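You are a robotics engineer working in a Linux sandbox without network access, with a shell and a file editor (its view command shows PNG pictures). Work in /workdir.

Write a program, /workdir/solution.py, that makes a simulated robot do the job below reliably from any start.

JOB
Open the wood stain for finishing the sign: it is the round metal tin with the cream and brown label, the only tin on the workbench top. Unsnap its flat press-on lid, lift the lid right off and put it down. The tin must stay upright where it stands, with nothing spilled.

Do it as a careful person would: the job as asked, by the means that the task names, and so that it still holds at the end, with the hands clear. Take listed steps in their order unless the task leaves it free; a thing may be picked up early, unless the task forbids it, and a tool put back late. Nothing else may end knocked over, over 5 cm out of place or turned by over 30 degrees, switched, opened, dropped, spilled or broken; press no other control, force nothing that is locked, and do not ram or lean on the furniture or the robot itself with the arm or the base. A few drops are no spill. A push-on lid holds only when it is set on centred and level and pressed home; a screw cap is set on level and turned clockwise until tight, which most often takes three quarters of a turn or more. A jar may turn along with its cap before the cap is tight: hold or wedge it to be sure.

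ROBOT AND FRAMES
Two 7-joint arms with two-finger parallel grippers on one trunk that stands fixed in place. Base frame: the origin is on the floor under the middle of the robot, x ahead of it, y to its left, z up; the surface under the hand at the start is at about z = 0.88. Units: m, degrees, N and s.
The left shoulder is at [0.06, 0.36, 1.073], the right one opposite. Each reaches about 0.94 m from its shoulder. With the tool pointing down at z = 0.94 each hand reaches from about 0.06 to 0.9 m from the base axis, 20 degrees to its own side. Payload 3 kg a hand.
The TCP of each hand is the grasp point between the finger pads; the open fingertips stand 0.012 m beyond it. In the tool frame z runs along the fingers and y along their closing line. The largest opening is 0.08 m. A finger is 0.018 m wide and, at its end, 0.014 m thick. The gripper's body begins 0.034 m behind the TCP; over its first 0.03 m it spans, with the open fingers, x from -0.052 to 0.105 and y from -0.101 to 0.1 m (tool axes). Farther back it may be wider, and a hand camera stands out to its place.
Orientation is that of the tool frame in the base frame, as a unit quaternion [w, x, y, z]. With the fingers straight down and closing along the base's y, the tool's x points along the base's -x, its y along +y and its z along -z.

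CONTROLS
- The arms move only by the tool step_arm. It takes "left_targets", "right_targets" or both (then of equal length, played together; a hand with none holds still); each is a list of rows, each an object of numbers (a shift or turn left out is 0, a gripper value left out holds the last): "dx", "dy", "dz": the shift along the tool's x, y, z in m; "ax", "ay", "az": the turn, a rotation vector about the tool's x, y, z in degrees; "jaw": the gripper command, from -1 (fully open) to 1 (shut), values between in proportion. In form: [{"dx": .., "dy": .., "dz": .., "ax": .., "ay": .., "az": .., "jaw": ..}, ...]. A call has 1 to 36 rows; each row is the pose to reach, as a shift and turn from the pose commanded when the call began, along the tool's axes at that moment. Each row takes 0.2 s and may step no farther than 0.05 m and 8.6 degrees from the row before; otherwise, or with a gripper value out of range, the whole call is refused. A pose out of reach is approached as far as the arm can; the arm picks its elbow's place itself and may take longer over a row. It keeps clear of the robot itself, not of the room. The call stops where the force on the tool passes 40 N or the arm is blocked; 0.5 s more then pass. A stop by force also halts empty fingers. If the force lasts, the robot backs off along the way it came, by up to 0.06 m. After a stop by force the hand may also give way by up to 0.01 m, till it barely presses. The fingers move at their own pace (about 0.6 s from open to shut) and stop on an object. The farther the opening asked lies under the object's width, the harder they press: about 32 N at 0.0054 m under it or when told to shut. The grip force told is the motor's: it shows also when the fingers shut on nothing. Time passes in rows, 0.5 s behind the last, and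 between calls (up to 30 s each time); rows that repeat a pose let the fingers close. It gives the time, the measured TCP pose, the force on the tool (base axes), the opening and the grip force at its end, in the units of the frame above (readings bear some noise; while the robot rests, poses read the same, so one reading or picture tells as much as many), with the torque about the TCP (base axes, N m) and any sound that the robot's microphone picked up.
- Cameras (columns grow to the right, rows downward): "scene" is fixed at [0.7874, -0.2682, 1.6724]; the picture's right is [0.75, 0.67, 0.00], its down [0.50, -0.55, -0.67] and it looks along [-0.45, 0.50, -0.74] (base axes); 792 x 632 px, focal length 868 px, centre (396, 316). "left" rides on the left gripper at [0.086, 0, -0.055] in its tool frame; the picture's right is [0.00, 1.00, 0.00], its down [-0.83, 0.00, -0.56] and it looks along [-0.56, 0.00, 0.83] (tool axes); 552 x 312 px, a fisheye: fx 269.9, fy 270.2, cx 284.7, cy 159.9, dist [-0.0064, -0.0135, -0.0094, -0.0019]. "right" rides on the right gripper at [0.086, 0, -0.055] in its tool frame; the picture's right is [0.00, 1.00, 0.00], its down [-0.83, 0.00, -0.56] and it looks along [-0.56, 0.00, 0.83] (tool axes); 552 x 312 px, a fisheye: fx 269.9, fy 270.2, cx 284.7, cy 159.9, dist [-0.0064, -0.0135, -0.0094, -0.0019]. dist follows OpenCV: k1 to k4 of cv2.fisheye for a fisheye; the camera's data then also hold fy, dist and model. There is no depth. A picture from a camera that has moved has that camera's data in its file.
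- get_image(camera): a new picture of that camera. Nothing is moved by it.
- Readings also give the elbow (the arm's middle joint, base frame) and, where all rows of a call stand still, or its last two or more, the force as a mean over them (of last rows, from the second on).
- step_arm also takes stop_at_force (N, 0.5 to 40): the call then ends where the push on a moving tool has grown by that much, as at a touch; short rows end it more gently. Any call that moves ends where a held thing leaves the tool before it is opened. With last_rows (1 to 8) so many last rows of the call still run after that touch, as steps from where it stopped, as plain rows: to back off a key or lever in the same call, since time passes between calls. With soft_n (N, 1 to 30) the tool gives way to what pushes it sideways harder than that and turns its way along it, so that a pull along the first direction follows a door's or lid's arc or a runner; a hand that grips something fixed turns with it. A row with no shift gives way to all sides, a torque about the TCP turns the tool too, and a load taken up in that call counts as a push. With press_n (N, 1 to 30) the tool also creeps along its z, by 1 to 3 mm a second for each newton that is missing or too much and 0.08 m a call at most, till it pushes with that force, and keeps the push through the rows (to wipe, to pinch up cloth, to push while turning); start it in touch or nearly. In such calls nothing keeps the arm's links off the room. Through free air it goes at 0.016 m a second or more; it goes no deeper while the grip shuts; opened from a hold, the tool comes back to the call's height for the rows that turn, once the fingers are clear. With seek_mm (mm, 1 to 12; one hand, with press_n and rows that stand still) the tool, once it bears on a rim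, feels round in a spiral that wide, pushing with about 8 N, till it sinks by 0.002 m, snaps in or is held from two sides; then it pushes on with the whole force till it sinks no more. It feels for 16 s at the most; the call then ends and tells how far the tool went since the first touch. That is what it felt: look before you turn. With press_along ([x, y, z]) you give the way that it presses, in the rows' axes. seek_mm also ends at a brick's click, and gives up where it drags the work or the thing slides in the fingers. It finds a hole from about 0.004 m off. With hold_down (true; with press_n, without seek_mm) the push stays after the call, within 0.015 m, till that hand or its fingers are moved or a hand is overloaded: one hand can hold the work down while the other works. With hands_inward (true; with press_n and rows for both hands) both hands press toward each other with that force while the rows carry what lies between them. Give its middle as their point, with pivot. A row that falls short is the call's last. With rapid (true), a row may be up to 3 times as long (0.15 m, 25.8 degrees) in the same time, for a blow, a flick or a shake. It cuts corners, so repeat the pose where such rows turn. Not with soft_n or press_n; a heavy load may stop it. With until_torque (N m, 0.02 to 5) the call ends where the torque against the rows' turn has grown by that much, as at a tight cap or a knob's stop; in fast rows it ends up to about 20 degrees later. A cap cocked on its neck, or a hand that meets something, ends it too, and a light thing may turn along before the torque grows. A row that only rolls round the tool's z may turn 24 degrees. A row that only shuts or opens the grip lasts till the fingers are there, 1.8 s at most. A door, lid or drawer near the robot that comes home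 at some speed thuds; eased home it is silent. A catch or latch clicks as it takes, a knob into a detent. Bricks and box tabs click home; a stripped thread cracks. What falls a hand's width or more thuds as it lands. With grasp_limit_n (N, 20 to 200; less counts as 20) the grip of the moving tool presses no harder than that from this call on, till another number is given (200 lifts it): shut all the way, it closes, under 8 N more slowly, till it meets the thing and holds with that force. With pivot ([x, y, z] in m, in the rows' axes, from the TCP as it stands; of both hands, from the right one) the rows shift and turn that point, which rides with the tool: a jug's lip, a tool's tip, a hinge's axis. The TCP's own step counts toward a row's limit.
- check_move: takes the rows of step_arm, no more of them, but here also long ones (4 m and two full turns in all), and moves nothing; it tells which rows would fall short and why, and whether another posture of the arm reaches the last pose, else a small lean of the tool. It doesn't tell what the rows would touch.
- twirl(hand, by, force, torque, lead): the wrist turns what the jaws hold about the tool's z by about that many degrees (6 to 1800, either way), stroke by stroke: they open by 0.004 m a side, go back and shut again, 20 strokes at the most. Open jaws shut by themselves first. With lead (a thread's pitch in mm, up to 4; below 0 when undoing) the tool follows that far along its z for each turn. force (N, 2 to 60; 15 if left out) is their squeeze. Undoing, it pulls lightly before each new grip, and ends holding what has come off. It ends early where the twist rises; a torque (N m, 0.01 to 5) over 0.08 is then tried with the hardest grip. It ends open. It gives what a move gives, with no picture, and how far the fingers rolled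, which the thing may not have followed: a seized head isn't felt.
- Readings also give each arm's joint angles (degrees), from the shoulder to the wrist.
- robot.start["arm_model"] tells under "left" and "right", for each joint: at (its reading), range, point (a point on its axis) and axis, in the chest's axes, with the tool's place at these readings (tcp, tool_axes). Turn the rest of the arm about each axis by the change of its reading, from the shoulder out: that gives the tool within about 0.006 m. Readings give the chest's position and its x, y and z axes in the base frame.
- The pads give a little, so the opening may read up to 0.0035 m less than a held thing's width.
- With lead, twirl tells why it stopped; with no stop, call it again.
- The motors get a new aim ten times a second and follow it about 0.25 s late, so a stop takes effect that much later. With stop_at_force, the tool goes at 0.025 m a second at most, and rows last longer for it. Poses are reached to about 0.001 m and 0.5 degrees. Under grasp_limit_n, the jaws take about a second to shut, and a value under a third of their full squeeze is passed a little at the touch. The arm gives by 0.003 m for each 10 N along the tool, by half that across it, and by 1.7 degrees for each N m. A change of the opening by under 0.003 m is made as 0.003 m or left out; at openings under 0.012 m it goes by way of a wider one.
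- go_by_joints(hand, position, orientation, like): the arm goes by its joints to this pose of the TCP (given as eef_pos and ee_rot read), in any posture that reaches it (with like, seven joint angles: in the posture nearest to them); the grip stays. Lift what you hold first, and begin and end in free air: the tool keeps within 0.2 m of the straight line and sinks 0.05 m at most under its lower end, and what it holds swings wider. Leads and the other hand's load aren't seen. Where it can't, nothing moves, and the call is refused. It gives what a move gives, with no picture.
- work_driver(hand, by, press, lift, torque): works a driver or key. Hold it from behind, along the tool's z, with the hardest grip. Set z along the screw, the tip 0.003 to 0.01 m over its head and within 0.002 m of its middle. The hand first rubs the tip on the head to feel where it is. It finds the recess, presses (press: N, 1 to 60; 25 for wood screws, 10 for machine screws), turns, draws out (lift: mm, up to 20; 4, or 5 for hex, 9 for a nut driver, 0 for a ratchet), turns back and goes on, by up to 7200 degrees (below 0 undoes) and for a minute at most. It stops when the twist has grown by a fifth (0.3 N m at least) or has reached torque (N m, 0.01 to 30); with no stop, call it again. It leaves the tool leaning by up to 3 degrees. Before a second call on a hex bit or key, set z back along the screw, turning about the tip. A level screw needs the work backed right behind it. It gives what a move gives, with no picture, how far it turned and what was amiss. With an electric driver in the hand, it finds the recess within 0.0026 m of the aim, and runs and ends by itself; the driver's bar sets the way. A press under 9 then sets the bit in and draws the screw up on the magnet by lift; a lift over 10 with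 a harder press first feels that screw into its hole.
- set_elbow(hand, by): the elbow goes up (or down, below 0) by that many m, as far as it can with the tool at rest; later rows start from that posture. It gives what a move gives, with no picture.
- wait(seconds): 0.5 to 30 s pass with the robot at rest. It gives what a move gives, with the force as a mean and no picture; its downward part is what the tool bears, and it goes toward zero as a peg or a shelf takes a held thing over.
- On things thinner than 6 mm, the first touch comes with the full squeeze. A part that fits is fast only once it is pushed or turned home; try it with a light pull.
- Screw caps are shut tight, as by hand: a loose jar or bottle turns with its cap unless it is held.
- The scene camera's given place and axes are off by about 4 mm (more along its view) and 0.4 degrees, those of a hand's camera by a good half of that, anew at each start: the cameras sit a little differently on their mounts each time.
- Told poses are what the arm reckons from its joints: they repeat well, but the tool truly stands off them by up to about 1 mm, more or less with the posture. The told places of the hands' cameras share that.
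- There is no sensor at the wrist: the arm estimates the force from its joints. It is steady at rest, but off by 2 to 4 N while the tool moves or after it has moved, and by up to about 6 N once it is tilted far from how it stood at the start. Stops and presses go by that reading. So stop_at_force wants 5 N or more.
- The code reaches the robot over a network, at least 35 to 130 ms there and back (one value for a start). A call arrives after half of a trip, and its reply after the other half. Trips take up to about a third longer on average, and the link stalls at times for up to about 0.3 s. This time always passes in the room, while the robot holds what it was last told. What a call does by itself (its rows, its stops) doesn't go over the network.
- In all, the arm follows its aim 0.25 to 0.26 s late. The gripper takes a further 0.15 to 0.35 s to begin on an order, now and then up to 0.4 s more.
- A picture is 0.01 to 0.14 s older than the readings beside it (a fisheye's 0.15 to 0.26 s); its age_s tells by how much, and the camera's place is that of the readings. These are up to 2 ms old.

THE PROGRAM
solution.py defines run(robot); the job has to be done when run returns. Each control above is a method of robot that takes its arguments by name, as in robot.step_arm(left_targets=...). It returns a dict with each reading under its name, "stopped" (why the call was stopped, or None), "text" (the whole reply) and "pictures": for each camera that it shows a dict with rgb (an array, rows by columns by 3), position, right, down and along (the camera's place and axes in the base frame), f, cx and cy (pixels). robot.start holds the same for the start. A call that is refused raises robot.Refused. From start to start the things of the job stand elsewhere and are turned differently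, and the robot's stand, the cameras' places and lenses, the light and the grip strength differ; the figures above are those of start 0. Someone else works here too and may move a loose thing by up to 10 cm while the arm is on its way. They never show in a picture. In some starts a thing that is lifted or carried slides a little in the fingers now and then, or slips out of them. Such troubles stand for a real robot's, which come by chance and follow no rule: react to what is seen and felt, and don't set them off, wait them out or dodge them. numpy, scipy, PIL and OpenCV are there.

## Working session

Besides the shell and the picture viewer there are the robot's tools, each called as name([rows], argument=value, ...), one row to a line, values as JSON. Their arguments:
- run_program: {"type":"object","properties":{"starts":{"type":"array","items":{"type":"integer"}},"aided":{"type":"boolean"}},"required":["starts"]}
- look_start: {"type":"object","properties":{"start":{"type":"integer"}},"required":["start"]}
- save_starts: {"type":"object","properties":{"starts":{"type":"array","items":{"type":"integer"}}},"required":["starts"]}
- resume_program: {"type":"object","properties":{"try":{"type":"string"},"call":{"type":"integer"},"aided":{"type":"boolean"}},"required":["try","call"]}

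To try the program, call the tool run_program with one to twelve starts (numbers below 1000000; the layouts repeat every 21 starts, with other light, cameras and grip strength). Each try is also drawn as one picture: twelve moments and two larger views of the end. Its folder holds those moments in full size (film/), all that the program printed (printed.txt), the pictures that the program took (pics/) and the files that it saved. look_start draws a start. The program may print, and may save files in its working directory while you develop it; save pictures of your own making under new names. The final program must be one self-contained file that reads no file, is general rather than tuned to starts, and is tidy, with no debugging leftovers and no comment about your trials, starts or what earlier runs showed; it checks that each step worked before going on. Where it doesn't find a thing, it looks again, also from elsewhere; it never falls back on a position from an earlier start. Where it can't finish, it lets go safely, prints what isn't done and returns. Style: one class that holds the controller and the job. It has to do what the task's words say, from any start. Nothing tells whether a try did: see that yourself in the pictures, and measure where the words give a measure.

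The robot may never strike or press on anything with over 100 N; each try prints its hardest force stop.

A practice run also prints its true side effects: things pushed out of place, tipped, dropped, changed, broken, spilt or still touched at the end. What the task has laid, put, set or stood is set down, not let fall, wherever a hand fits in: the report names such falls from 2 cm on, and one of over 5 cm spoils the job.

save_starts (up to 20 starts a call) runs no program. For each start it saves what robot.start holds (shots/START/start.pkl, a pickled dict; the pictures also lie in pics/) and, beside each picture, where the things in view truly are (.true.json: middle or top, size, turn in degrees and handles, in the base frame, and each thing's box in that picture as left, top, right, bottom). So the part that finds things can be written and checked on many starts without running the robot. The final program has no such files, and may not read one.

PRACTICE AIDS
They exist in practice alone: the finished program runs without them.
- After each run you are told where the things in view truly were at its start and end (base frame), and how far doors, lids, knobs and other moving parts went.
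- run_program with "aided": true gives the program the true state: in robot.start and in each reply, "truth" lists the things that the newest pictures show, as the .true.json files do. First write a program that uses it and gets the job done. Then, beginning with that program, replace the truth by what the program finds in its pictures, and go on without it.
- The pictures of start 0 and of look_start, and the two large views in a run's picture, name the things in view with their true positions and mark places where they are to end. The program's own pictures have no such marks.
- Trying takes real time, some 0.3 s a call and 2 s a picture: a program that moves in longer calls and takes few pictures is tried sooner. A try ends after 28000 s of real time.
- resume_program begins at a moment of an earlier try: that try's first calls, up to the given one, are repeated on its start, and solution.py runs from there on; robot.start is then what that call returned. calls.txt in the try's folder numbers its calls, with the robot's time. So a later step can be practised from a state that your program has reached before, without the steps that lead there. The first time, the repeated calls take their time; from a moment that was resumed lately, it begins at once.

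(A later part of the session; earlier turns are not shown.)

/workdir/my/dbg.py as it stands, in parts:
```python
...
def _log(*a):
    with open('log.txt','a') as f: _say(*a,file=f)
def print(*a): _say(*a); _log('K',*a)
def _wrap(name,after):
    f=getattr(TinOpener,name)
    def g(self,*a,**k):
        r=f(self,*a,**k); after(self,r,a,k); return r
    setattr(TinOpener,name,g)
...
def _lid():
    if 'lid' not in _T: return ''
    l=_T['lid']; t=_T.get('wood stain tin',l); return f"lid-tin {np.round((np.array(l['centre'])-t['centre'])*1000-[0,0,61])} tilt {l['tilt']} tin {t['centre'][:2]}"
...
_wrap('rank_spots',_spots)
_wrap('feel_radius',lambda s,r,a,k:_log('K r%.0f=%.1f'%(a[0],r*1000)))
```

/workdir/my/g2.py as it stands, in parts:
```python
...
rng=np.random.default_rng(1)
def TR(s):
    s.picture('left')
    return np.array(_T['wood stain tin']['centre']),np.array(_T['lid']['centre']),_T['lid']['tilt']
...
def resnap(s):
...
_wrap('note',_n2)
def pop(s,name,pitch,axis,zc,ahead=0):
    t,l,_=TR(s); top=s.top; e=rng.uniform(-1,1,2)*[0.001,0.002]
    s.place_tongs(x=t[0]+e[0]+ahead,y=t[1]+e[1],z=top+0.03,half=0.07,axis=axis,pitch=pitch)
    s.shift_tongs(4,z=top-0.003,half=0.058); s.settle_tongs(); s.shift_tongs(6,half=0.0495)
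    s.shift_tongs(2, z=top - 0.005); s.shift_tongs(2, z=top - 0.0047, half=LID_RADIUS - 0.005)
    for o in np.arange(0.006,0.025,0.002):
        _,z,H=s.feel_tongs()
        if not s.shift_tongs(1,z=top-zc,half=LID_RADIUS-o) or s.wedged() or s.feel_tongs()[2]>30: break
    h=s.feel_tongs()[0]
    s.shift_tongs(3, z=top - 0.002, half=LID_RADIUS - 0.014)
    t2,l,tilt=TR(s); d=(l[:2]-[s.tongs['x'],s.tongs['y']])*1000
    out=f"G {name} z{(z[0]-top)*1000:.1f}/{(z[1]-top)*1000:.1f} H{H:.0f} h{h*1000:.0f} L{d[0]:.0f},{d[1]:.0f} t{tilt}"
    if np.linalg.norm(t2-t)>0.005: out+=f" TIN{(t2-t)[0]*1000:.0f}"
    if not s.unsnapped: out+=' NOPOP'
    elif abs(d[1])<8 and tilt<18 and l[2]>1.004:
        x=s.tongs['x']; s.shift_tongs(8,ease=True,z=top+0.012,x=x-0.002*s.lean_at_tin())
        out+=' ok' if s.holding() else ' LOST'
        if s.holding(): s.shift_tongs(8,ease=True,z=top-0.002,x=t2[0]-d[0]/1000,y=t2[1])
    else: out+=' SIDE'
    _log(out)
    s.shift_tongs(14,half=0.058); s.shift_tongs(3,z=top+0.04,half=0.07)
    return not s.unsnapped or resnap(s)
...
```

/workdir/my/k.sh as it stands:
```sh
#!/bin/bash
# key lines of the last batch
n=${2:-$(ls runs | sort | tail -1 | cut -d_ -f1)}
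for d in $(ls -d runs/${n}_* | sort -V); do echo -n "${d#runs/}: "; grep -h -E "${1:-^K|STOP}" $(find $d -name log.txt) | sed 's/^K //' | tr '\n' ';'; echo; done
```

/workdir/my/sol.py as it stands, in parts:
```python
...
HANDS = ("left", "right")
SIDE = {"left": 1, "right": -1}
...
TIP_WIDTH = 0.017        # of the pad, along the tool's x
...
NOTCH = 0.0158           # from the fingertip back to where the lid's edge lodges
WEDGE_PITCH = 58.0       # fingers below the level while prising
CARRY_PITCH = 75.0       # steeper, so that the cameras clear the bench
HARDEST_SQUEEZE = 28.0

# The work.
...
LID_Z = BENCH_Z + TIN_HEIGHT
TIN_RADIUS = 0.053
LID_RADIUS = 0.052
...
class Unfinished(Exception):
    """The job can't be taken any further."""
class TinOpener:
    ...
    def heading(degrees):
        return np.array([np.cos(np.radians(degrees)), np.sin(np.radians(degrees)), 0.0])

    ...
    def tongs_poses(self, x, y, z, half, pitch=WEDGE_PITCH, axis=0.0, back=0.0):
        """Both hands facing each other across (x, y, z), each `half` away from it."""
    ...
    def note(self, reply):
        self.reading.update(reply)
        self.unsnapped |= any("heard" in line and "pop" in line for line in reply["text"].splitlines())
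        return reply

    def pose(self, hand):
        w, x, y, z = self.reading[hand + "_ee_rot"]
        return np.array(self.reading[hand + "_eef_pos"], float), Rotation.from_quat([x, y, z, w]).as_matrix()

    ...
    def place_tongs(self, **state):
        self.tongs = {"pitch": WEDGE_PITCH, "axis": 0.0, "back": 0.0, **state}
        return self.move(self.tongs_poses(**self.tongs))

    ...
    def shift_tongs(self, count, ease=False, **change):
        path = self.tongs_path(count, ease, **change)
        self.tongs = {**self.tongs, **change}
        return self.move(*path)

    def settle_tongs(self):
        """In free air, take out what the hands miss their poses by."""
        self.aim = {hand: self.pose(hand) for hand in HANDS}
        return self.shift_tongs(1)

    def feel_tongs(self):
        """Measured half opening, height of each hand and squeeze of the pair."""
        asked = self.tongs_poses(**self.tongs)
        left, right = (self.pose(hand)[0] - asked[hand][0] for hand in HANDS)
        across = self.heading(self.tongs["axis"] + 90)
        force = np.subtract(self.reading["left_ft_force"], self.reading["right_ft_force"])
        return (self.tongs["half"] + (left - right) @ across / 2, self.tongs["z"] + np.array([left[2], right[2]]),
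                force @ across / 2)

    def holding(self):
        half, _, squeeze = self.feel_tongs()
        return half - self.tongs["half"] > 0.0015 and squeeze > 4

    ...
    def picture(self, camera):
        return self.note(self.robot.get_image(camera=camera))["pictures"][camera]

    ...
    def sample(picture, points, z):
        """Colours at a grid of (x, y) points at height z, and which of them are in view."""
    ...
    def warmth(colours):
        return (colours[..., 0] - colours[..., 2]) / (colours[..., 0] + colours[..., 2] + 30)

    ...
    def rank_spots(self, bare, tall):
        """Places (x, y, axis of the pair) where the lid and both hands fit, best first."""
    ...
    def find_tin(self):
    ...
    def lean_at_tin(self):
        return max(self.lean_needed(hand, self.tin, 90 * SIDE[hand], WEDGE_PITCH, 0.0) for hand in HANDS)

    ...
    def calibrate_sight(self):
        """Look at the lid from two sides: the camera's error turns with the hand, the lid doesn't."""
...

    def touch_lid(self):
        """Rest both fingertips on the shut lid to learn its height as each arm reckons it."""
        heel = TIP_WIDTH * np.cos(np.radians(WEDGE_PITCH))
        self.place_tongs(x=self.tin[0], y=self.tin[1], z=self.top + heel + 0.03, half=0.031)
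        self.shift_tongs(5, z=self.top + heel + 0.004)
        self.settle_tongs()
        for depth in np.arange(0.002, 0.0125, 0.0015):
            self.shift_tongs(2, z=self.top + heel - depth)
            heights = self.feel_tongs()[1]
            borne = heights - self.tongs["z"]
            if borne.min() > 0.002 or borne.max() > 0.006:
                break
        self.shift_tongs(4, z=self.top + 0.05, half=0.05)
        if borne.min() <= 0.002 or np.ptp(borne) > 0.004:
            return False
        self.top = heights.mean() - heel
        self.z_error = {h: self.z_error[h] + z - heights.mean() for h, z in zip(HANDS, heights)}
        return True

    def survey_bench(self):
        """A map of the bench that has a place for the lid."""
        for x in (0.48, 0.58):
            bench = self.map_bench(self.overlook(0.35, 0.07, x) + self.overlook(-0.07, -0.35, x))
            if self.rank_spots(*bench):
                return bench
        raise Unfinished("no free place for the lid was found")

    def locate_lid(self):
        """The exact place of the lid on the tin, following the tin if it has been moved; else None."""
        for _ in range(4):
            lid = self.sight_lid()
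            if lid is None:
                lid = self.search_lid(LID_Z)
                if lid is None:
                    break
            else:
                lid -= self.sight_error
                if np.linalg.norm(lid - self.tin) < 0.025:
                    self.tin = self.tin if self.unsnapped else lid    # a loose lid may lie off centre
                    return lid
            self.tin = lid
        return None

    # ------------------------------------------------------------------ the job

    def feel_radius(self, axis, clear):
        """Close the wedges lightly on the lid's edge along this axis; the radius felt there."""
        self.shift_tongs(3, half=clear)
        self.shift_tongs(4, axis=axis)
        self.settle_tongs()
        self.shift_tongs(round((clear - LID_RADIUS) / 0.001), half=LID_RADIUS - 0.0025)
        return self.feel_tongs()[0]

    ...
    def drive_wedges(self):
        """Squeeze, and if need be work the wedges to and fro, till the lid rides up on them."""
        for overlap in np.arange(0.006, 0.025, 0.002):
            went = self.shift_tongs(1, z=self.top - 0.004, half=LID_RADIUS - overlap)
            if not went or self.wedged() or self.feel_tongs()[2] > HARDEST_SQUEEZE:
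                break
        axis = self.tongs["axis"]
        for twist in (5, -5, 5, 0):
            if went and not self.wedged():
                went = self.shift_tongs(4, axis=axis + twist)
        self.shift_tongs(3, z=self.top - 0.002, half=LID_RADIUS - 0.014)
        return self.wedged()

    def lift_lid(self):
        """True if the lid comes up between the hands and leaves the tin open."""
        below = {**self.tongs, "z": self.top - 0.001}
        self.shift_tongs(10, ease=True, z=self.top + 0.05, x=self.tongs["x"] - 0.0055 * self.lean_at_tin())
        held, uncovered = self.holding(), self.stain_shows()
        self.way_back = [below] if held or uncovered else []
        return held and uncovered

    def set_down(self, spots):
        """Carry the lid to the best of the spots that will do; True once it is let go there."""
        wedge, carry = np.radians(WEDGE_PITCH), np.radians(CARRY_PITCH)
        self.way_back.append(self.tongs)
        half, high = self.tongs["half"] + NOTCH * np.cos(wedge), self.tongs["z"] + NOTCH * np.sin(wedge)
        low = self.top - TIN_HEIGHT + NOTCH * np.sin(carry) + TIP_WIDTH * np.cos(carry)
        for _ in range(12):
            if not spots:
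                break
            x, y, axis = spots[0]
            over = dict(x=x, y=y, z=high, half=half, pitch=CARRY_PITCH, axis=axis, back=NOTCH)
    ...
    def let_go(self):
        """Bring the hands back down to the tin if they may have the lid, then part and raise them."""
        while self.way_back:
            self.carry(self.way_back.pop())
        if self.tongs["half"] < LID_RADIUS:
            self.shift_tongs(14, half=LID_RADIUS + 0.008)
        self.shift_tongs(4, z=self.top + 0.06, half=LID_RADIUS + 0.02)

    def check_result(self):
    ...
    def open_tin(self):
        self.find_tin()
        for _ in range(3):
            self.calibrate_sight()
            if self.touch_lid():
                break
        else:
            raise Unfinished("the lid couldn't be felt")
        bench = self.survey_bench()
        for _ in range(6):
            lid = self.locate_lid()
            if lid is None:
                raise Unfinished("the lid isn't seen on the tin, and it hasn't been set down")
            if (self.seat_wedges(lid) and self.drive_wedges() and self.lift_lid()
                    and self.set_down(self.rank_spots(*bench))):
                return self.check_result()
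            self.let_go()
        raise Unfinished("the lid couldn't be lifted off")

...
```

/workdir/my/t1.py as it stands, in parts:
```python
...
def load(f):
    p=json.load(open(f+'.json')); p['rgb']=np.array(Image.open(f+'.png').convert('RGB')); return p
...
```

```bash
cd /workdir && python - <<'EOF'
s=open('my/sol.py').read()
def rep(a,b):
    global s
    assert s.count(a)==1,(a,s.count(a))
    s=s.replace(a,b)
a=s.index("    def feel_tongs"); b=s.index("    def holding")
s=s[:a]+'''    def misses(self):
        """How far each hand stands off the pose that the state of the pair asks for."""
        asked = self.tongs_poses(**self.tongs)
        return np.array([self.pose(hand)[0] - asked[hand][0] for hand in HANDS])

    def feel_tongs(self):
        """Measured half opening, height of each hand and squeeze of the pair."""
        miss, across = self.misses(), self.heading(self.tongs["axis"] + 90)
        force = np.subtract(self.reading["left_ft_force"], self.reading["right_ft_force"])
        return self.tongs["half"] + (miss[0] - miss[1]) @ across / 2, self.tongs["z"] + miss[:, 2], force @ across / 2

'''+s[b:]
a=s.index("    def feel_radius"); b=s.index("    def lift_lid")
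s=s[:a]+'''    def close_in(self, half):
        self.settle_tongs()
        self.shift_tongs(round((self.tongs["half"] - half) / 0.0015), half=half)

    def feel_wall(self, axis):
        """Close lightly on the tin along this axis, centre the pair on it and part again; the radius felt."""
        self.shift_tongs(1 + round(abs(axis - self.tongs["axis"]) / 3), axis=axis)
        self.close_in(TIN_RADIUS - 0.0035)
        radius, across = self.feel_tongs()[0], self.heading(axis + 90)
        dx, dy, _ = across * (self.misses().mean(0) @ across)
        self.shift_tongs(3, x=self.tongs["x"] + dx, y=self.tongs["y"] + dy, half=TIN_RADIUS + 0.006)
        return radius

    def seat_wedges(self, lid, pitch):
        """Bring the fingertips into the seam between lid and tin; True if both are felt to sit there."""
        top, lean = self.top, self.lean_at_tin()
        clear = TIN_RADIUS + 0.008 + abs(lid[1] - self.tin[1])
        if not (self.place_tongs(x=lid[0] + 0.0002 * lean, y=self.tin[1], z=top + 0.02, half=clear + 0.01, pitch=pitch)
                and self.shift_tongs(6, z=top - 0.009, half=clear)
                and self.feel_tongs()[1].max() < top - 0.007):
            return False
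        # The tin isn't quite round, and the wedges are steadiest where it is narrowest.
        axes = (0.0, 0.0 if lean else -np.copysign(11, self.tin[1]))
        radius, axis = min((self.feel_wall(axis), axis) for axis in axes)
        if abs(radius - TIN_RADIUS) > 0.004:
            return False
        self.shift_tongs(4, z=top - 0.003, axis=axis)
        self.close_in(LID_RADIUS - 0.0025)
        self.shift_tongs(2, z=top - 0.0055)
        self.shift_tongs(2, z=top - 0.005, half=LID_RADIUS - 0.005)
        return self.feel_tongs()[1].max() < top - 0.002 or self.wedged()

    def wedged(self):
        return self.feel_tongs()[0] < LID_RADIUS - 0.0025

    def drive_wedges(self):
        """Squeeze, and if need be work the wedges to and fro, till the lid rides up on them."""
        z = self.top - 0.004 - 0.0003 * self.lean_at_tin()
        for overlap in np.arange(0.006, 0.025, 0.002):
            went = self.shift_tongs(1, z=z, half=LID_RADIUS - overlap)
            if not went or self.wedged() or self.feel_tongs()[2] > HARDEST_SQUEEZE:
                break
        axis = self.tongs["axis"]
        for twist in (5, -5, 5, 0):
            if went and not self.wedged():
                went = self.shift_tongs(4, axis=axis + twist)
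        self.shift_tongs(3, z=self.top - 0.002, half=LID_RADIUS - NOTCH * np.cos(np.radians(self.tongs["pitch"])) - 0.0056)
        return self.wedged()

'''+s[b:]
rep("np.radians(WEDGE_PITCH), np.radians(CARRY_PITCH)",'np.radians(self.tongs["pitch"]), np.radians(CARRY_PITCH)')
rep("self.seat_wedges(lid) and","self.seat_wedges(lid, WEDGE_PITCH) and")
open('my/sol.py','w').write(s)
d=open('my/dbg.py').read()
d=d.replace("_wrap('feel_radius',lambda s,r,a,k:_log('K r","_wrap('feel_wall',lambda s,r,a,k:_log('W r")
open('my/dbg.py','w').write(d)
g=open('my/g2.py').read()
a=g.index("def pop(")
g=g[:a]+'''def pop(s,name,pitch,off):
    t,l,_=TR(s); top=s.top; e=np.append(rng.uniform(-1,1,2)*[0.001,0.0025],0)
    s.tin=np.append((t+e)[:2],LID_Z); d0=(l-t)*1000
    out=f"G {name}"+(f"({d0[0]:.0f},{d0[1]:.0f})" if s.unsnapped else '')
    if not s.seat_wedges(l+e,pitch if s.unsnapped or pitch<64 else 58):
        z=s.feel_tongs()[1]; out+=f" NOSEAT {(z[0]-top)*1000:.1f}/{(z[1]-top)*1000:.1f}"
    else:
        z=s.feel_tongs()[1]; s.Hmax=0; ok=s.drive_wedges(); h=s.feel_tongs()[0]
        t2,l,tilt=TR(s); d=(l[:2]-[s.tongs['x'],s.tongs['y']])*1000
        out+=f" a{s.tongs['axis']:.0f} z{(z[0]-top)*1000:.1f}/{(z[1]-top)*1000:.1f} H{s.Hmax:.0f} h{h*1000:.0f} L{d[0]:.0f},{d[1]:.0f} t{tilt}"
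        if np.linalg.norm(t2-t)>0.005: out+=f" TIN{(t2-t)[0]*1000:.0f}"
        if not ok: out+=' NOPOP'
        elif abs(d[1])<8 and tilt<18 and l[2]>1.004:
            x=s.tongs['x']; s.shift_tongs(8,ease=True,z=top+0.012,x=x-0.002*s.lean_at_tin())
            out+=' ok' if s.holding() else ' LOST'
            if s.holding(): s.shift_tongs(8,ease=True,z=top+0.002*(off is not None),x=t2[0]-d[0]/1000+(off or (0,0))[0],y=t2[1]+(off or (0,0))[1])
        else: out+=' SIDE'
    _log(out)
    s.shift_tongs(14,half=0.06); s.shift_tongs(3,z=top+0.04,half=0.07)
    t,l,tilt=TR(s)
    if abs(l[2]-0.999)>0.003 or tilt>5: return False
    return off is not None or not s.unsnapped or resnap(s) or True
def _hm(s,r,a,k): s.Hmax=max(getattr(s,'Hmax',0),s.feel_tongs()[2])
_wrap('shift_tongs',_hm)
def run(robot):
    s=TinOpener(robot); s.find_tin(); s.calibrate_sight(); s.touch_lid()
    for i in range(NPOP):
        if not pop(s,*SETS[i%len(SETS)]): _log('G end',_lid()); break
    s.shift_tongs(3,z=s.top+0.05,half=0.07)
'''
open('my/g2.py','w').write(g)
EOF
cat > my/sets.py <<'EOF'
NPOP=10
SETS=[('S',58,(0,0.01)),('L58',58,(-0.008,-0.008)),('L68',68,(0.006,0.006)),('L58',58,(0,-0.01)),('L68',68,None)]
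EOF
cat my/sol.py my/dbg.py my/g2.py my/sets.py > solution.py; python -c "import solution"
```

```text
(no output)
```

run_program(starts=[13,14,17], aided=true)

```text
start 13: the program ran to its end; ended at 263 s after 200 calls; force stops 0; side effects: none; picture: runs/043_start13/film.png
truly, at the start (base frame, m): wood stain tin middle [0.595, -0.003, 0.938], turned -4.0 degrees; double-sided sign middle [0.683, 0.313, 0.886], turned -88.0 degrees; lid middle [0.595, -0.003, 0.999], turned -4.0 degrees; pencil middle [0.57, -0.2, 0.884], turned -78.0 degrees; index card middle [0.63, -0.44, 0.881], turned -86.0 degrees; rubber stamp middle [0.77, -0.44, 0.919], turned -90.0 degrees; paint brush middle [0.72, -0.049, 0.888], turned -95.0 degrees; vice jaw middle [0.485, 0.62, 0.95], slid to -0.0 (shut 0.0, open 0.08)
truly, at the end (base frame, m): wood stain tin middle [0.606, -0.015, 0.938], turned -19.0 degrees; lid middle [0.605, -0.02, 1.013], turned -11.0 degrees; pencil middle [0.57, -0.2, 0.884], turned -78.0 degrees; paint brush middle [0.72, -0.049, 0.888], turned -95.0 degrees; stirring rod middle [0.8, -0.049, 0.883], turned -85.0 degrees; double-sided sign middle [0.683, 0.313, 0.886], turned -88.0 degrees; paper cup middle [0.95, -0.109, 0.936], turned 0.0 degrees; index card middle [0.63, -0.44, 0.881], turned -86.0 degrees; glue bottle middle [0.98, 0.12, 0.967], turned -90.0 degrees; rubber stamp middle [0.77, -0.44, 0.919], turned -90.0 degrees
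truly, parts that move: vice jaw slides from 0 (shut) to 80 (open) mm: -0 at the start, -0 to -0 on the way, -0 at the end

start 14: the program ran to its end; ended at 386 s after 277 calls; force stops 0; side effects: none; picture: runs/043_start14/film.png
truly, at the start (base frame, m): wood stain tin middle [0.643, 0.032, 0.938], turned -175.0 degrees; lid middle [0.643, 0.032, 0.999], turned -175.0 degrees; double-sided sign middle [0.733, 0.276, 0.886], turned -88.0 degrees; pencil middle [0.62, -0.2, 0.884], turned -78.0 degrees; vice jaw middle [0.535, 0.62, 0.95], slid to -0.0 (shut 0.0, open 0.08); paint brush middle [0.77, -0.086, 0.888], turned -95.0 degrees; vice screw bar middle [0.46, 0.62, 0.926], turned to -0.0 degrees (shut 0.0, open 200.0); index card middle [0.68, -0.44, 0.881], turned -86.0 degrees; left workbench drawer middle [0.717, 0.329, 0.759], slid to 0.0 (shut 0.0, open 0.385); stirring rod middle [0.85, -0.086, 0.883], turned -85.0 degrees; rubber stamp middle [0.82, -0.44, 0.919], turned -90.0 degrees
truly, at the end (base frame, m): wood stain tin middle [0.647, 0.021, 0.938], turned -169.0 degrees; lid middle [0.647, 0.021, 0.999], turned 180.0 degrees; paint brush middle [0.77, -0.086, 0.888], turned -95.0 degrees; pencil middle [0.62, -0.2, 0.884], turned -78.0 degrees; double-sided sign middle [0.733, 0.276, 0.886], turned -88.0 degrees; stirring rod middle [0.85, -0.086, 0.883], turned -85.0 degrees; paper cup middle [1.0, -0.146, 0.936], turned 0.0 degrees; glue bottle middle [1.03, 0.12, 0.967], turned -90.0 degrees; rubber stamp middle [0.82, -0.44, 0.919], turned -90.0 degrees
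truly, parts that move: vice jaw slides from 0 (shut) to 80 (open) mm: -0 at the start, -0 to -0 on the way, -0 at the end; vice screw bar turns from 0 (shut) to 200 (open) degrees: -0 at the start, -0 to -0 on the way, -0 at the end; left workbench drawer slides from 0 (shut) to 385 (open) mm: 0 at the start, 0 to 0 on the way, 0 at the end

start 17: the program ran to its end; ended at 258 s after 191 calls; force stops 0; side effects: none; picture: runs/043_start17/film.png
truly, at the start (base frame, m): wood stain tin middle [0.866, 0.011, 0.938], turned -45.0 degrees; index card middle [0.559, -0.332, 0.881], turned -131.0 degrees; rubber stamp middle [0.658, -0.431, 0.919], turned -135.0 degrees; pencil middle [0.686, -0.12, 0.884], turned -123.0 degrees; steel parts dish middle [0.439, -0.495, 0.901], turned -45.0 degrees; paint brush middle [0.803, -0.152, 0.888], turned -140.0 degrees; lid middle [0.866, 0.011, 0.999], turned -45.0 degrees; right workbench drawer middle [0.663, -0.28, 0.759], slid to 0.0 (shut 0.0, open 0.385)
truly, at the end (base frame, m): wood stain tin middle [0.871, 0.002, 0.938], turned -40.0 degrees; lid middle [0.982, 0.007, 0.891], turned -119.0 degrees; double-sided sign middle [1.032, 0.13, 0.886], turned -133.0 degrees; paint brush middle [0.803, -0.152, 0.888], turned -140.0 degrees; stirring rod middle [0.859, -0.208, 0.883], turned -130.0 degrees; pencil middle [0.686, -0.12, 0.884], turned -123.0 degrees; paper cup middle [0.923, -0.357, 0.936], turned -45.0 degrees; glue bottle middle [1.202, -0.183, 0.967], turned -135.0 degrees; oil can middle [1.351, -0.035, 0.973], turned -125.0 degrees
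truly, parts that move: right workbench drawer slides from 0 (shut) to 385 (open) mm: 0 at the start, 0 to 0 on the way, 0 at the end
```

```bash
cd /workdir && my/k.sh '^G|STOP|K touch'; grep -c "out of reach" runs/043*/log.txt
```

```text
043_start13: touch True 1001.4;G S a0 z-3.8/-3.8 H16 h44 L-1,1 t3 ok;G L58(-1,4) a0 z-3.7/-3.9 H32 h51 L7,0 t0 NOPOP;G L68(2,0) a5 z-4.1/-3.9 H29 h46 L-2,-2 t10 ok;G L58(4,0) a0 z-4.1/-3.6 H28 h51 L6,-0 t0 NOPOP;G L68(9,0) a0 z-4.9/-1.7 H9 h45 L-2,-1 t14 TIN3 SIDE;G nosnap [5. 5.];G S(5,5) NOSEAT -5.2/-1.9;G L58(6,2) a0 z-3.1/-1.6 H13 h45 L3,4 t12 LOST;G end lid-tin [-1. -5. 14.] tilt 89 tin [0.606, -0.015];
043_start14: touch True 1001.7;G S a0 z-4.0/-3.9 H15 h44 L2,-2 t4 ok;G L58(-1,7) a0 z-3.2/-2.7 H12 h44 L-0,-4 t24 SIDE;G L68(-5,-5) a0 z-4.1/-3.1 H21 h41 L5,-12 t38 SIDE;G L58(2,-14) a0 z-2.3/-3.6 H19 h48 L4,-2 t11 ok;G L68(-3,-13) a0 z-3.5/-2.6 H8 h44 L1,0 t13 LOST;G S a0 z-4.2/-4.0 H15 h45 L-1,-1 t4 ok;G L58(-4,7) NOSEAT -4.9/-2.0;G L68(-4,2) a0 z-4.0/-3.4 H13 h47 L2,-1 t4 ok;G L58(4,8) a0 z-4.1/-3.9 H32 h51 L9,1 t0 NOPOP;G L68(9,-1) a-11 z-4.3/-3.4 H15 h48 L18,-2 t6 ok;
043_start17: touch True 1001.2;G S a0 z-4.1/-5.2 H19 h46 L-13,1 t5 ok;G L58(-9,11) a0 z-3.1/-3.7 H10 h44 L10,2 t6 ok;G L68(-11,-9) a0 z-4.3/-4.0 H14 h48 L12,1 t9 ok;G L58(4,9) a0 z-2.3/-2.4 H16 h45 L3,1 t4 ok;G L68(1,-10) a0 z-2.6/-2.2 H12 h44 L23,2 t3 SIDE;G nosnap [25.  2.];G S(25,2) a0 z-3.6/-2.9 H12 h45 L21,-2 t3 SIDE;G L58(51,1) a0 z-4.9/-5.2 H0 h38 L57,4 t170 SIDE;G end lid-tin [ 111.    5. -108.] tilt 170 tin [0.871, 0.002];
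runs/043_start13/log.txt:0
runs/043_start14/log.txt:0
runs/043_start17/log.txt:0
```

```bash
cd /workdir && grep -h "^W" runs/043_start1[34]/log.txt | head -12 | tr '\n' ' '; echo; python -c "
import json
d=json.load(open('shots/17/pics/000_scene.true.json'))
for t in (d['things'] if isinstance(d,dict) else d):
    if t['name'] in('lid','wood stain tin'): print(t)"; awk '/^G S a0/{f=1} f' runs/043_start13/log.txt | grep -B36 -m1 "G L58(-1,4)" | sed 's/  cmd //; s/   txt heard: //; s/ | /|/; s/  */ /g; s/ P$//' | tail -28 | tr '\n' ';'
```

```text
W r0=52.5 W r11=53.0 W r0=52.4 W r11=53.4 W r0=52.4 W r11=53.1 W r0=52.4 W r11=53.0 W r0=52.4 W r11=52.7 W r0=52.3 W r11=52.5 
{'name': 'wood stain tin', 'centre': [0.866, 0.011, 0.938], 'size': [0.106, 0.106, 0.117], 'yaw': -45.0, 'tilt': 0, 'foot_top_z': [0.88, 0.997], 'box': [548, 430, 680, 581]}
{'name': 'lid', 'centre': [0.866, 0.011, 0.999], 'size': [0.105, 0.105, 0.004], 'yaw': -45.0, 'tilt': 0, 'foot_top_z': [0.998, 1.001], 'box': [570, 432, 676, 526]}
h65.0 z-9.0 a0|h65.1 z[-8.5 -9.3] H0;h49.5 z-9.0 a0|h52.4 z[-8.5 -8.7] H6;h59.0 z-9.0 a0|h59.1 z[-9. -9.2] H-1;W r0=52.4;h59.0 z-9.0 a11|h59.1 z[ -9.2 -10. ] H0;h59.0 z-9.0 a11|h58.8 z[-9.2 -8.6] H0;h49.5 z-9.0 a11|h53.4 z[-9. -8.4] H8;h59.0 z-9.0 a11|h59.4 z[-8.9 -8.4] H-1;W r11=53.4;h59.0 z-3.0 a0|h59.0 z[-3. -2.1] H-1;h59.0 z-3.0 a0|h59.0 z[-3. -3.4] H-1;h49.5 z-3.0 a0|h51.8 z[-3. -2.9] H5;h49.5 z-5.5 a0|h51.9 z[-3.9 -4. ] H4;h47.0 z-5.0 a0|h51.7 z[-3.7 -3.9] H9;K seat True 0.0;h46.0 z-4.0 a0|h51.6 z[-3.7 -3.6] H11;h44.0 z-4.0 a0|h51.6 z[-3.6 -3.4] H15;h42.0 z-4.0 a0|h51.6 z[-3.4 -3.5] H18;h40.0 z-4.0 a0|h51.4 z[-3.4 -3.6] H23;h38.0 z-4.0 a0|h51.5 z[-2.9 -3.2] H27;h36.0 z-4.0 a0|h51.5 z[-3. -3.3] H32;h36.0 z-4.0 a5|h51.4 z[-2.5 -3.3] H31;h36.0 z-4.0 a-5|h51.4 z[-3. -3.2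] H30;h36.0 z-4.0 a5|h51.4 z[-2.5 -3.3] H31;h36.0 z-4.0 a0|h51.3 z[-3.4 -3.1] H31;h38.0 z-2.0 a0|h51.4 z[-1.7 -1.9] H27;K drive False P h51.4;G L58(-1,4) a0 z-3.7/-3.9 H32 h51 L7,0 t0 NOPOP;
```

```bash
cd /workdir && python - <<'EOF'
s=open('my/sol.py').read()
def rep(a,b):
    global s
    assert s.count(a)==1,(a,s.count(a))
    s=s.replace(a,b)
rep("""        self.unsnapped |= any("heard" in line and "pop" in line for line in reply["text"].splitlines())
""","""        heard = " ".join(line for line in reply["text"].splitlines() if line.startswith("heard"))
        if "pop" in heard or "snap" in heard:
            self.unsnapped = heard.rfind("pop") > heard.rfind("snap")
""")
a=s.index("    def feel_wall"); b=s.index("    def wedged")
s=s[:a]+'''    def straddle(self, x, clear, **state):
        """Lower the fingertips on both sides of the tin to just under its rim; False if they meet something."""
        return (self.place_tongs(x=x, y=self.tin[1], z=self.top + 0.02, half=clear + 0.01, **state)
                and self.shift_tongs(6, z=self.top - 0.0075, half=clear)
                and self.feel_tongs()[1].max() < self.top - 0.005)

    def feel_wall(self, axis, clear):
        """Close lightly on the tin along this axis, centre the pair on it and part again; the radius felt."""
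        self.shift_tongs(1 + round(abs(axis - self.tongs["axis"]) / 5), axis=axis)
        self.close_in(TIN_RADIUS - 0.0035)
        radius, across = self.feel_tongs()[0], self.heading(axis + 90)
        dx, dy, _ = across * (self.misses().mean(0) @ across)
        self.shift_tongs(3, x=self.tongs["x"] + dx, y=self.tongs["y"] + dy, half=clear)
        return radius

    def refit_lid(self, lid):
        """Centre a lid that has fallen back and press it home: lying loose, it leaves no seam for the wedges."""
        clear = TIN_RADIUS + 0.008 + np.linalg.norm(lid - self.tin)
        if self.straddle(self.tin[0], clear, pitch=CARRY_PITCH):
            for axis in (0,) if self.lean_at_tin() else (0, 40, -40, 40, 0):
                self.feel_wall(axis, clear)
            self.tin[:2] = self.tongs["x"], self.tongs["y"]
            self.shift_tongs(4, z=self.top + 0.03)
            self.shift_tongs(6, half=0.012, pitch=WEDGE_PITCH)
            self.shift_tongs(10, z=self.top + HEEL - 0.008)
        self.shift_tongs(4, z=self.top + 0.05)

    def seat_wedges(self, lid):
        """Bring the fingertips into the seam between lid and tin; True if both are felt to sit there."""
        top, lean = self.top, self.lean_at_tin()
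        clear = TIN_RADIUS + 0.007 + abs(lid[1] - self.tin[1])
        if not self.straddle(lid[0] + 0.0002 * lean, clear):
            return False
        # The tin isn't quite round, and the wedges are steadiest where it is narrowest.
        axes = (0.0,) if lean else (0.0, -np.copysign(11, self.tin[1]))
        radius, axis = min((self.feel_wall(axis, clear), axis) for axis in axes)
        if abs(radius - TIN_RADIUS) > 0.004:
            return False
        self.shift_tongs(4, z=top - 0.003, axis=axis)
        self.close_in(LID_RADIUS - 0.0025)
        self.shift_tongs(2, z=top - 0.005)
        self.shift_tongs(2, z=top - 0.0047, half=LID_RADIUS - 0.005)
        return self.feel_tongs()[1].max() < top - 0.002 or self.wedged()

'''+s[b:]
rep("half=LID_RADIUS - NOTCH * np.cos(np.radians(self.tongs[\"pitch\"])) - 0.0056)","half=LID_RADIUS - 0.014)")
rep('np.radians(self.tongs["pitch"]), np.radians(CARRY_PITCH)',"np.radians(WEDGE_PITCH), np.radians(CARRY_PITCH)")
rep("""HARDEST_SQUEEZE = 28.0
""","""HEEL = TIP_WIDTH * np.cos(np.radians(WEDGE_PITCH))    # how far a wedge's heel lies below its tip
HARDEST_SQUEEZE = 28.0
""")
a=s.index("    def touch_lid"); b=s.index("    def survey_bench")
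t=s[a:b].replace("        heel = TIP_WIDTH * np.cos(np.radians(WEDGE_PITCH))\n","").replace("heel","HEEL")
s=s[:a]+t+s[b:]
a=s.index("        for _ in range(6):\n            lid = self.locate_lid()"); b=s.index("            self.let_go()\n        raise")
s=s[:a]+'''        for _ in range(6):
            if self.unsnapped:
                self.refit_lid(self.locate_lid())
            if (self.seat_wedges(self.locate_lid()) and self.drive_wedges() and self.lift_lid()
                    and self.set_down(self.rank_spots(*bench))):
                return self.check_result()
'''+s[b:]
rep(""", following the tin if it has been moved; else None.""",", following the tin if it has been moved.")
rep("""            self.tin = lid
        return None
""","""            self.tin = lid
        raise Unfinished("the lid isn't seen on the tin, and it hasn't been set down")
""")
open('my/sol.py','w').write(s)
EOF
cat > my/g3.py <<'EOF'

# ---- experiment: forced fall-backs
OFFS=[(0.003,0.012),(-0.009,-0.008),(0.01,-0.003)]
_ll=TinOpener.lift_lid
def lift_lid(s):
    if not OFFS: return _ll(s)
    dx,dy=OFFS.pop(0)
    s.shift_tongs(5,z=s.top+0.003,x=s.tongs['x']+dx*(0.5 if s.lean_at_tin() else 1),y=s.tongs['y']+dy); held=s.holding()
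    s.shift_tongs(12,half=0.058); s.shift_tongs(3,z=s.top+0.03); s.picture('left'); _log('K DROP',held,_lid()[:22])
    return False
TinOpener.lift_lid=lift_lid
def _rf(s,r,a,k): s.picture('left'); _log('K refit',not s.unsnapped,_lid()[8:22])
_wrap('refit_lid',_rf)
EOF
cat my/sol.py my/dbg.py my/g3.py > solution.py; python -c "import solution"; grep -n "heard" -r runs/043_start13/log.txt | head -3
```

```text
26:   txt heard: pop
```

run_program(starts=[13,16,17], aided=true)

```text
start 13: the program ran to its end; ended at 371 s after 219 calls; force stops 0; side effects: none; picture: runs/044_start13/film.png
truly, at the start (base frame, m): wood stain tin middle [0.595, -0.003, 0.938], turned -4.0 degrees; double-sided sign middle [0.683, 0.313, 0.886], turned -88.0 degrees; lid middle [0.595, -0.003, 0.999], turned -4.0 degrees; pencil middle [0.57, -0.2, 0.884], turned -78.0 degrees; index card middle [0.63, -0.44, 0.881], turned -86.0 degrees; rubber stamp middle [0.77, -0.44, 0.919], turned -90.0 degrees; paint brush middle [0.72, -0.049, 0.888], turned -95.0 degrees; vice jaw middle [0.485, 0.62, 0.95], slid to -0.0 (shut 0.0, open 0.08)
truly, at the end (base frame, m): wood stain tin middle [0.605, -0.004, 0.938], turned 11.0 degrees; paint brush middle [0.72, -0.049, 0.888], turned -95.0 degrees; pencil middle [0.57, -0.2, 0.884], turned -78.0 degrees; stirring rod middle [0.8, -0.049, 0.883], turned -85.0 degrees; double-sided sign middle [0.683, 0.313, 0.886], turned -88.0 degrees; lid middle [0.541, -0.334, 0.882], turned 11.0 degrees; paper cup middle [0.95, -0.109, 0.936], turned 0.0 degrees; glue bottle middle [0.98, 0.12, 0.967], turned -90.0 degrees; index card middle [0.63, -0.44, 0.881], turned -86.0 degrees
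truly, parts that move: vice jaw slides from 0 (shut) to 80 (open) mm: -0 at the start, -0 to -0 on the way, -0 at the end; vice screw bar turns from 0 (shut) to 200 (open) degrees: -0 at the start, -0 to -0 on the way, -0 at the end; right workbench drawer slides from 0 (shut) to 385 (open) mm: 0 at the start, 0 to 0 on the way, 0 at the end; left workbench drawer slides from 0 (shut) to 385 (open) mm: 0 at the start, 0 to 0 on the way, 0 at the end
Not done: the open tin isn't seen in its place

start 16: the program ran to its end; ended at 369 s after 216 calls; force stops 0; side effects: none; picture: runs/044_start16/film.png
truly, at the start (base frame, m): wood stain tin middle [0.649, 0.106, 0.938], turned -99.0 degrees; pencil middle [0.62, -0.15, 0.884], turned -78.0 degrees; lid middle [0.649, 0.106, 0.999], turned -99.0 degrees; index card middle [0.68, -0.39, 0.881], turned -86.0 degrees; double-sided sign middle [0.733, 0.449, 0.886], turned -88.0 degrees; rubber stamp middle [0.82, -0.39, 0.919], turned -90.0 degrees; paint brush middle [0.77, 0.087, 0.888], turned -95.0 degrees; vice jaw middle [0.535, 0.67, 0.95], slid to -0.0 (shut 0.0, open 0.08); vice screw bar middle [0.46, 0.67, 0.926], turned to -0.0 degrees (shut 0.0, open 200.0)
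truly, at the end (base frame, m): wood stain tin middle [0.657, 0.104, 0.938], turned -101.0 degrees; paint brush middle [0.77, 0.087, 0.888], turned -95.0 degrees; pencil middle [0.62, -0.15, 0.884], turned -78.0 degrees; stirring rod middle [0.85, 0.087, 0.883], turned -85.0 degrees; double-sided sign middle [0.733, 0.449, 0.886], turned -88.0 degrees; paper cup middle [1.0, 0.027, 0.936], turned 0.0 degrees; lid middle [0.593, -0.288, 0.882], turned -101.0 degrees; glue bottle middle [1.03, 0.17, 0.967], turned -90.0 degrees
truly, parts that move: vice jaw slides from 0 (shut) to 80 (open) mm: -0 at the start, -0 to -0 on the way, -0 at the end; vice screw bar turns from 0 (shut) to 200 (open) degrees: -0 at the start, -0 to -0 on the way, -0 at the end; left workbench drawer slides from 0 (shut) to 385 (open) mm: 0 at the start, 0 to 0 on the way, 0 at the end; right workbench drawer slides from 0 (shut) to 385 (open) mm: 0 at the start, 0 to 0 on the way, 0 at the end
Done: the tin stands open and its lid lies on the bench.

start 17: the program ran to its end; ended at 262 s after 175 calls; force stops 0; side effects: none; picture: runs/044_start17/film.png
truly, at the start (base frame, m): wood stain tin middle [0.866, 0.011, 0.938], turned -45.0 degrees; index card middle [0.559, -0.332, 0.881], turned -131.0 degrees; rubber stamp middle [0.658, -0.431, 0.919], turned -135.0 degrees; pencil middle [0.686, -0.12, 0.884], turned -123.0 degrees; steel parts dish middle [0.439, -0.495, 0.901], turned -45.0 degrees; paint brush middle [0.803, -0.152, 0.888], turned -140.0 degrees; lid middle [0.866, 0.011, 0.999], turned -45.0 degrees; right workbench drawer middle [0.663, -0.28, 0.759], slid to 0.0 (shut 0.0, open 0.385)
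truly, at the end (base frame, m): wood stain tin middle [0.872, 0.018, 0.938], turned -39.0 degrees; rubber stamp middle [0.658, -0.431, 0.919], turned -135.0 degrees; index card middle [0.559, -0.332, 0.881], turned -131.0 degrees; pencil middle [0.686, -0.12, 0.884], turned -123.0 degrees; steel parts dish middle [0.439, -0.495, 0.901], turned -45.0 degrees; paint brush middle [0.803, -0.152, 0.888], turned -140.0 degrees; funnel middle [0.856, -0.53, 0.942], turned -45.0 degrees; paper cup middle [0.923, -0.357, 0.936], turned -45.0 degrees; kitchen scale tare button middle [0.565, -0.643, 0.899], slid to -0.0 (shut 0.0, open 0.002); stirring rod middle [0.859, -0.208, 0.883], turned -130.0 degrees
truly, parts that move: right workbench drawer slides from 0 (shut) to 385 (open) mm: 0 at the start, 0 to 0 on the way, 0 at the end; kitchen scale tare button slides from 0 (shut) to 2 (open) mm: -0 at the start, -0 to -0 on the way, -0 at the end
Not done: the lid isn't seen on the tin, and it hasn't been set down
```

```bash
cd /workdir && my/k.sh '^K [^l]|^K lift|STOP'; grep -c "out of reach" runs/044*/log.txt
```

```text
044_start13: touch True 1001.4;seat True 11.0;drive True P h44.6;DROP True lid-tin [-1.  8.  0.] ;refit True [0. 0. 0.] til;seat True 0.0;drive True P h44.5;DROP True lid-tin [-9. -6.  0.] ;refit True [0. 0. 0.] til;seat True 0.0;drive True P h44.7;DROP True lid-tin [ 5. -5.  0.] ;refit True [0. 0. 0.] til;seat True 0.0;drive True P h44.6;lift True lid-tin [-2. -1. 67.] tilt 9 tin [0.605, -0.004];down True [ 545. -335.] 0;Not done: the open tin isn't seen in its place;
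044_start16: touch True 1001.7;seat True 0.0;drive True P h46.7;DROP True lid-tin [0. 9. 0.] til;refit True [0. 0. 0.] til;seat True 0.0;drive True P h47.4;DROP True lid-tin [-12.  -8.   0;refit True [0. 0. 0.] til;seat True 0.0;drive True P h46.8;DROP True lid-tin [ 6. -3.  0.] ;refit True [0. 0. 0.] til;seat True 0.0;drive True P h45.8;lift True lid-tin [ 0.  0. 64.] tilt 0 tin [0.657, 0.104];down True [ 595. -290.] 0;Done: the tin stands open and its lid lies on the bench.;
044_start17: cal [-0.9 -0.5] lean14;touch True 1001.3;seat False 0.0;seat True 0.0;drive True P h46.2;DROP True lid-tin [ 2. -8.  0.] ;refit False [ 3. -1.  0.] ;seat True 0.0;drive True P h43.2;DROP False lid-tin [14. -1.  0.] ;refit False [15. -1.  0.] ;seat True 0.0;drive True P h44.5;DROP False lid-tin [31. -1.  0.] ;refit False [36.  0.  0.] ;seat True 0.0;drive True P h44.9;lift False lid-tin [-100.    0.   56.] tilt 37 tin [0.872, 0.018];Not done: the lid isn't seen on the tin, and it hasn't been set down;
runs/044_start13/log.txt:0
runs/044_start16/log.txt:0
runs/044_start17/log.txt:1
```

```bash
cd /workdir && python - <<'EOF'
import glob,cv2,numpy as np
ims=[]
for d in ('044_start13','044_start16'):
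    f=sorted(glob.glob(f'runs/{d}/pics/*left.png'))[-1]; print(f); ims.append(cv2.imread(f))
cv2.imwrite('my/a.png',np.hstack(ims))
EOF
```

```text
runs/044_start13/pics/257_left.png
runs/044_start16/pics/255_left.png
```

View /workdir/my/a.png

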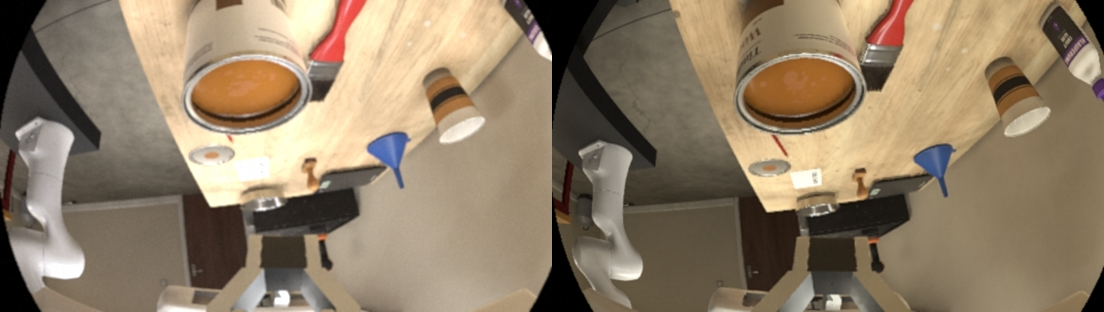

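```bash
cd /workdir && ls runs/044_start13/pics | tail -4; cat > my/t4.py <<'EOF'
import sys,glob,json,os; sys.path.insert(0,'my')
import numpy as np,cv2
from sol import TinOpener as T
res={'open':[], 'shut':[], 'lift':[]}
g=np.stack(np.meshgrid(*[np.linspace(-0.025, 0.025, 11)] * 2), -1)
for f in sorted(glob.glob('runs/0[2-4]*/pics/*left.true.json')):
    d=json.load(open(f)); th={t['name']:t for t in (d['things'] if isinstance(d,dict) else d)}
    if 'wood stain tin' not in th or 'lid' not in th: continue
    c=np.array(th['wood stain tin']['centre']); l=np.array(th['lid']['centre'])
    p=json.load(open(f.replace('.true.json','.json')))
    e=np.array(p['position'])
    if np.linalg.norm(e[:2]-c[:2])>0.24 or not 1.04<e[2]<1.16: continue
    p['rgb']=cv2.imread(f.replace('.true.json','.png'))[...,::-1]
    col,seen=T.sample(p,c[:2]+g,0.9975); w=T.warmth(col)
    k='shut' if np.linalg.norm(l-c-[0,0,0.061])<0.016 and th['lid']['tilt']<3 else 'lift' if l[2]>1.05 else 'open' if l[2]<0.9 else None
    if k: res[k].append((np.median(np.where(seen,w,0)),np.median(col[...,1]),f[5:-15]))
for k,v in res.items():
    v.sort(); print(k,len(v),[(round(a,2),int(b)) for a,b,_ in v[:4]+v[-4:]])
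EOF
python my/t4.py
```

```text
255_left.json
255_left.png
257_left.json
257_left.png
open 0 []
shut 0 []
lift 0 []
```

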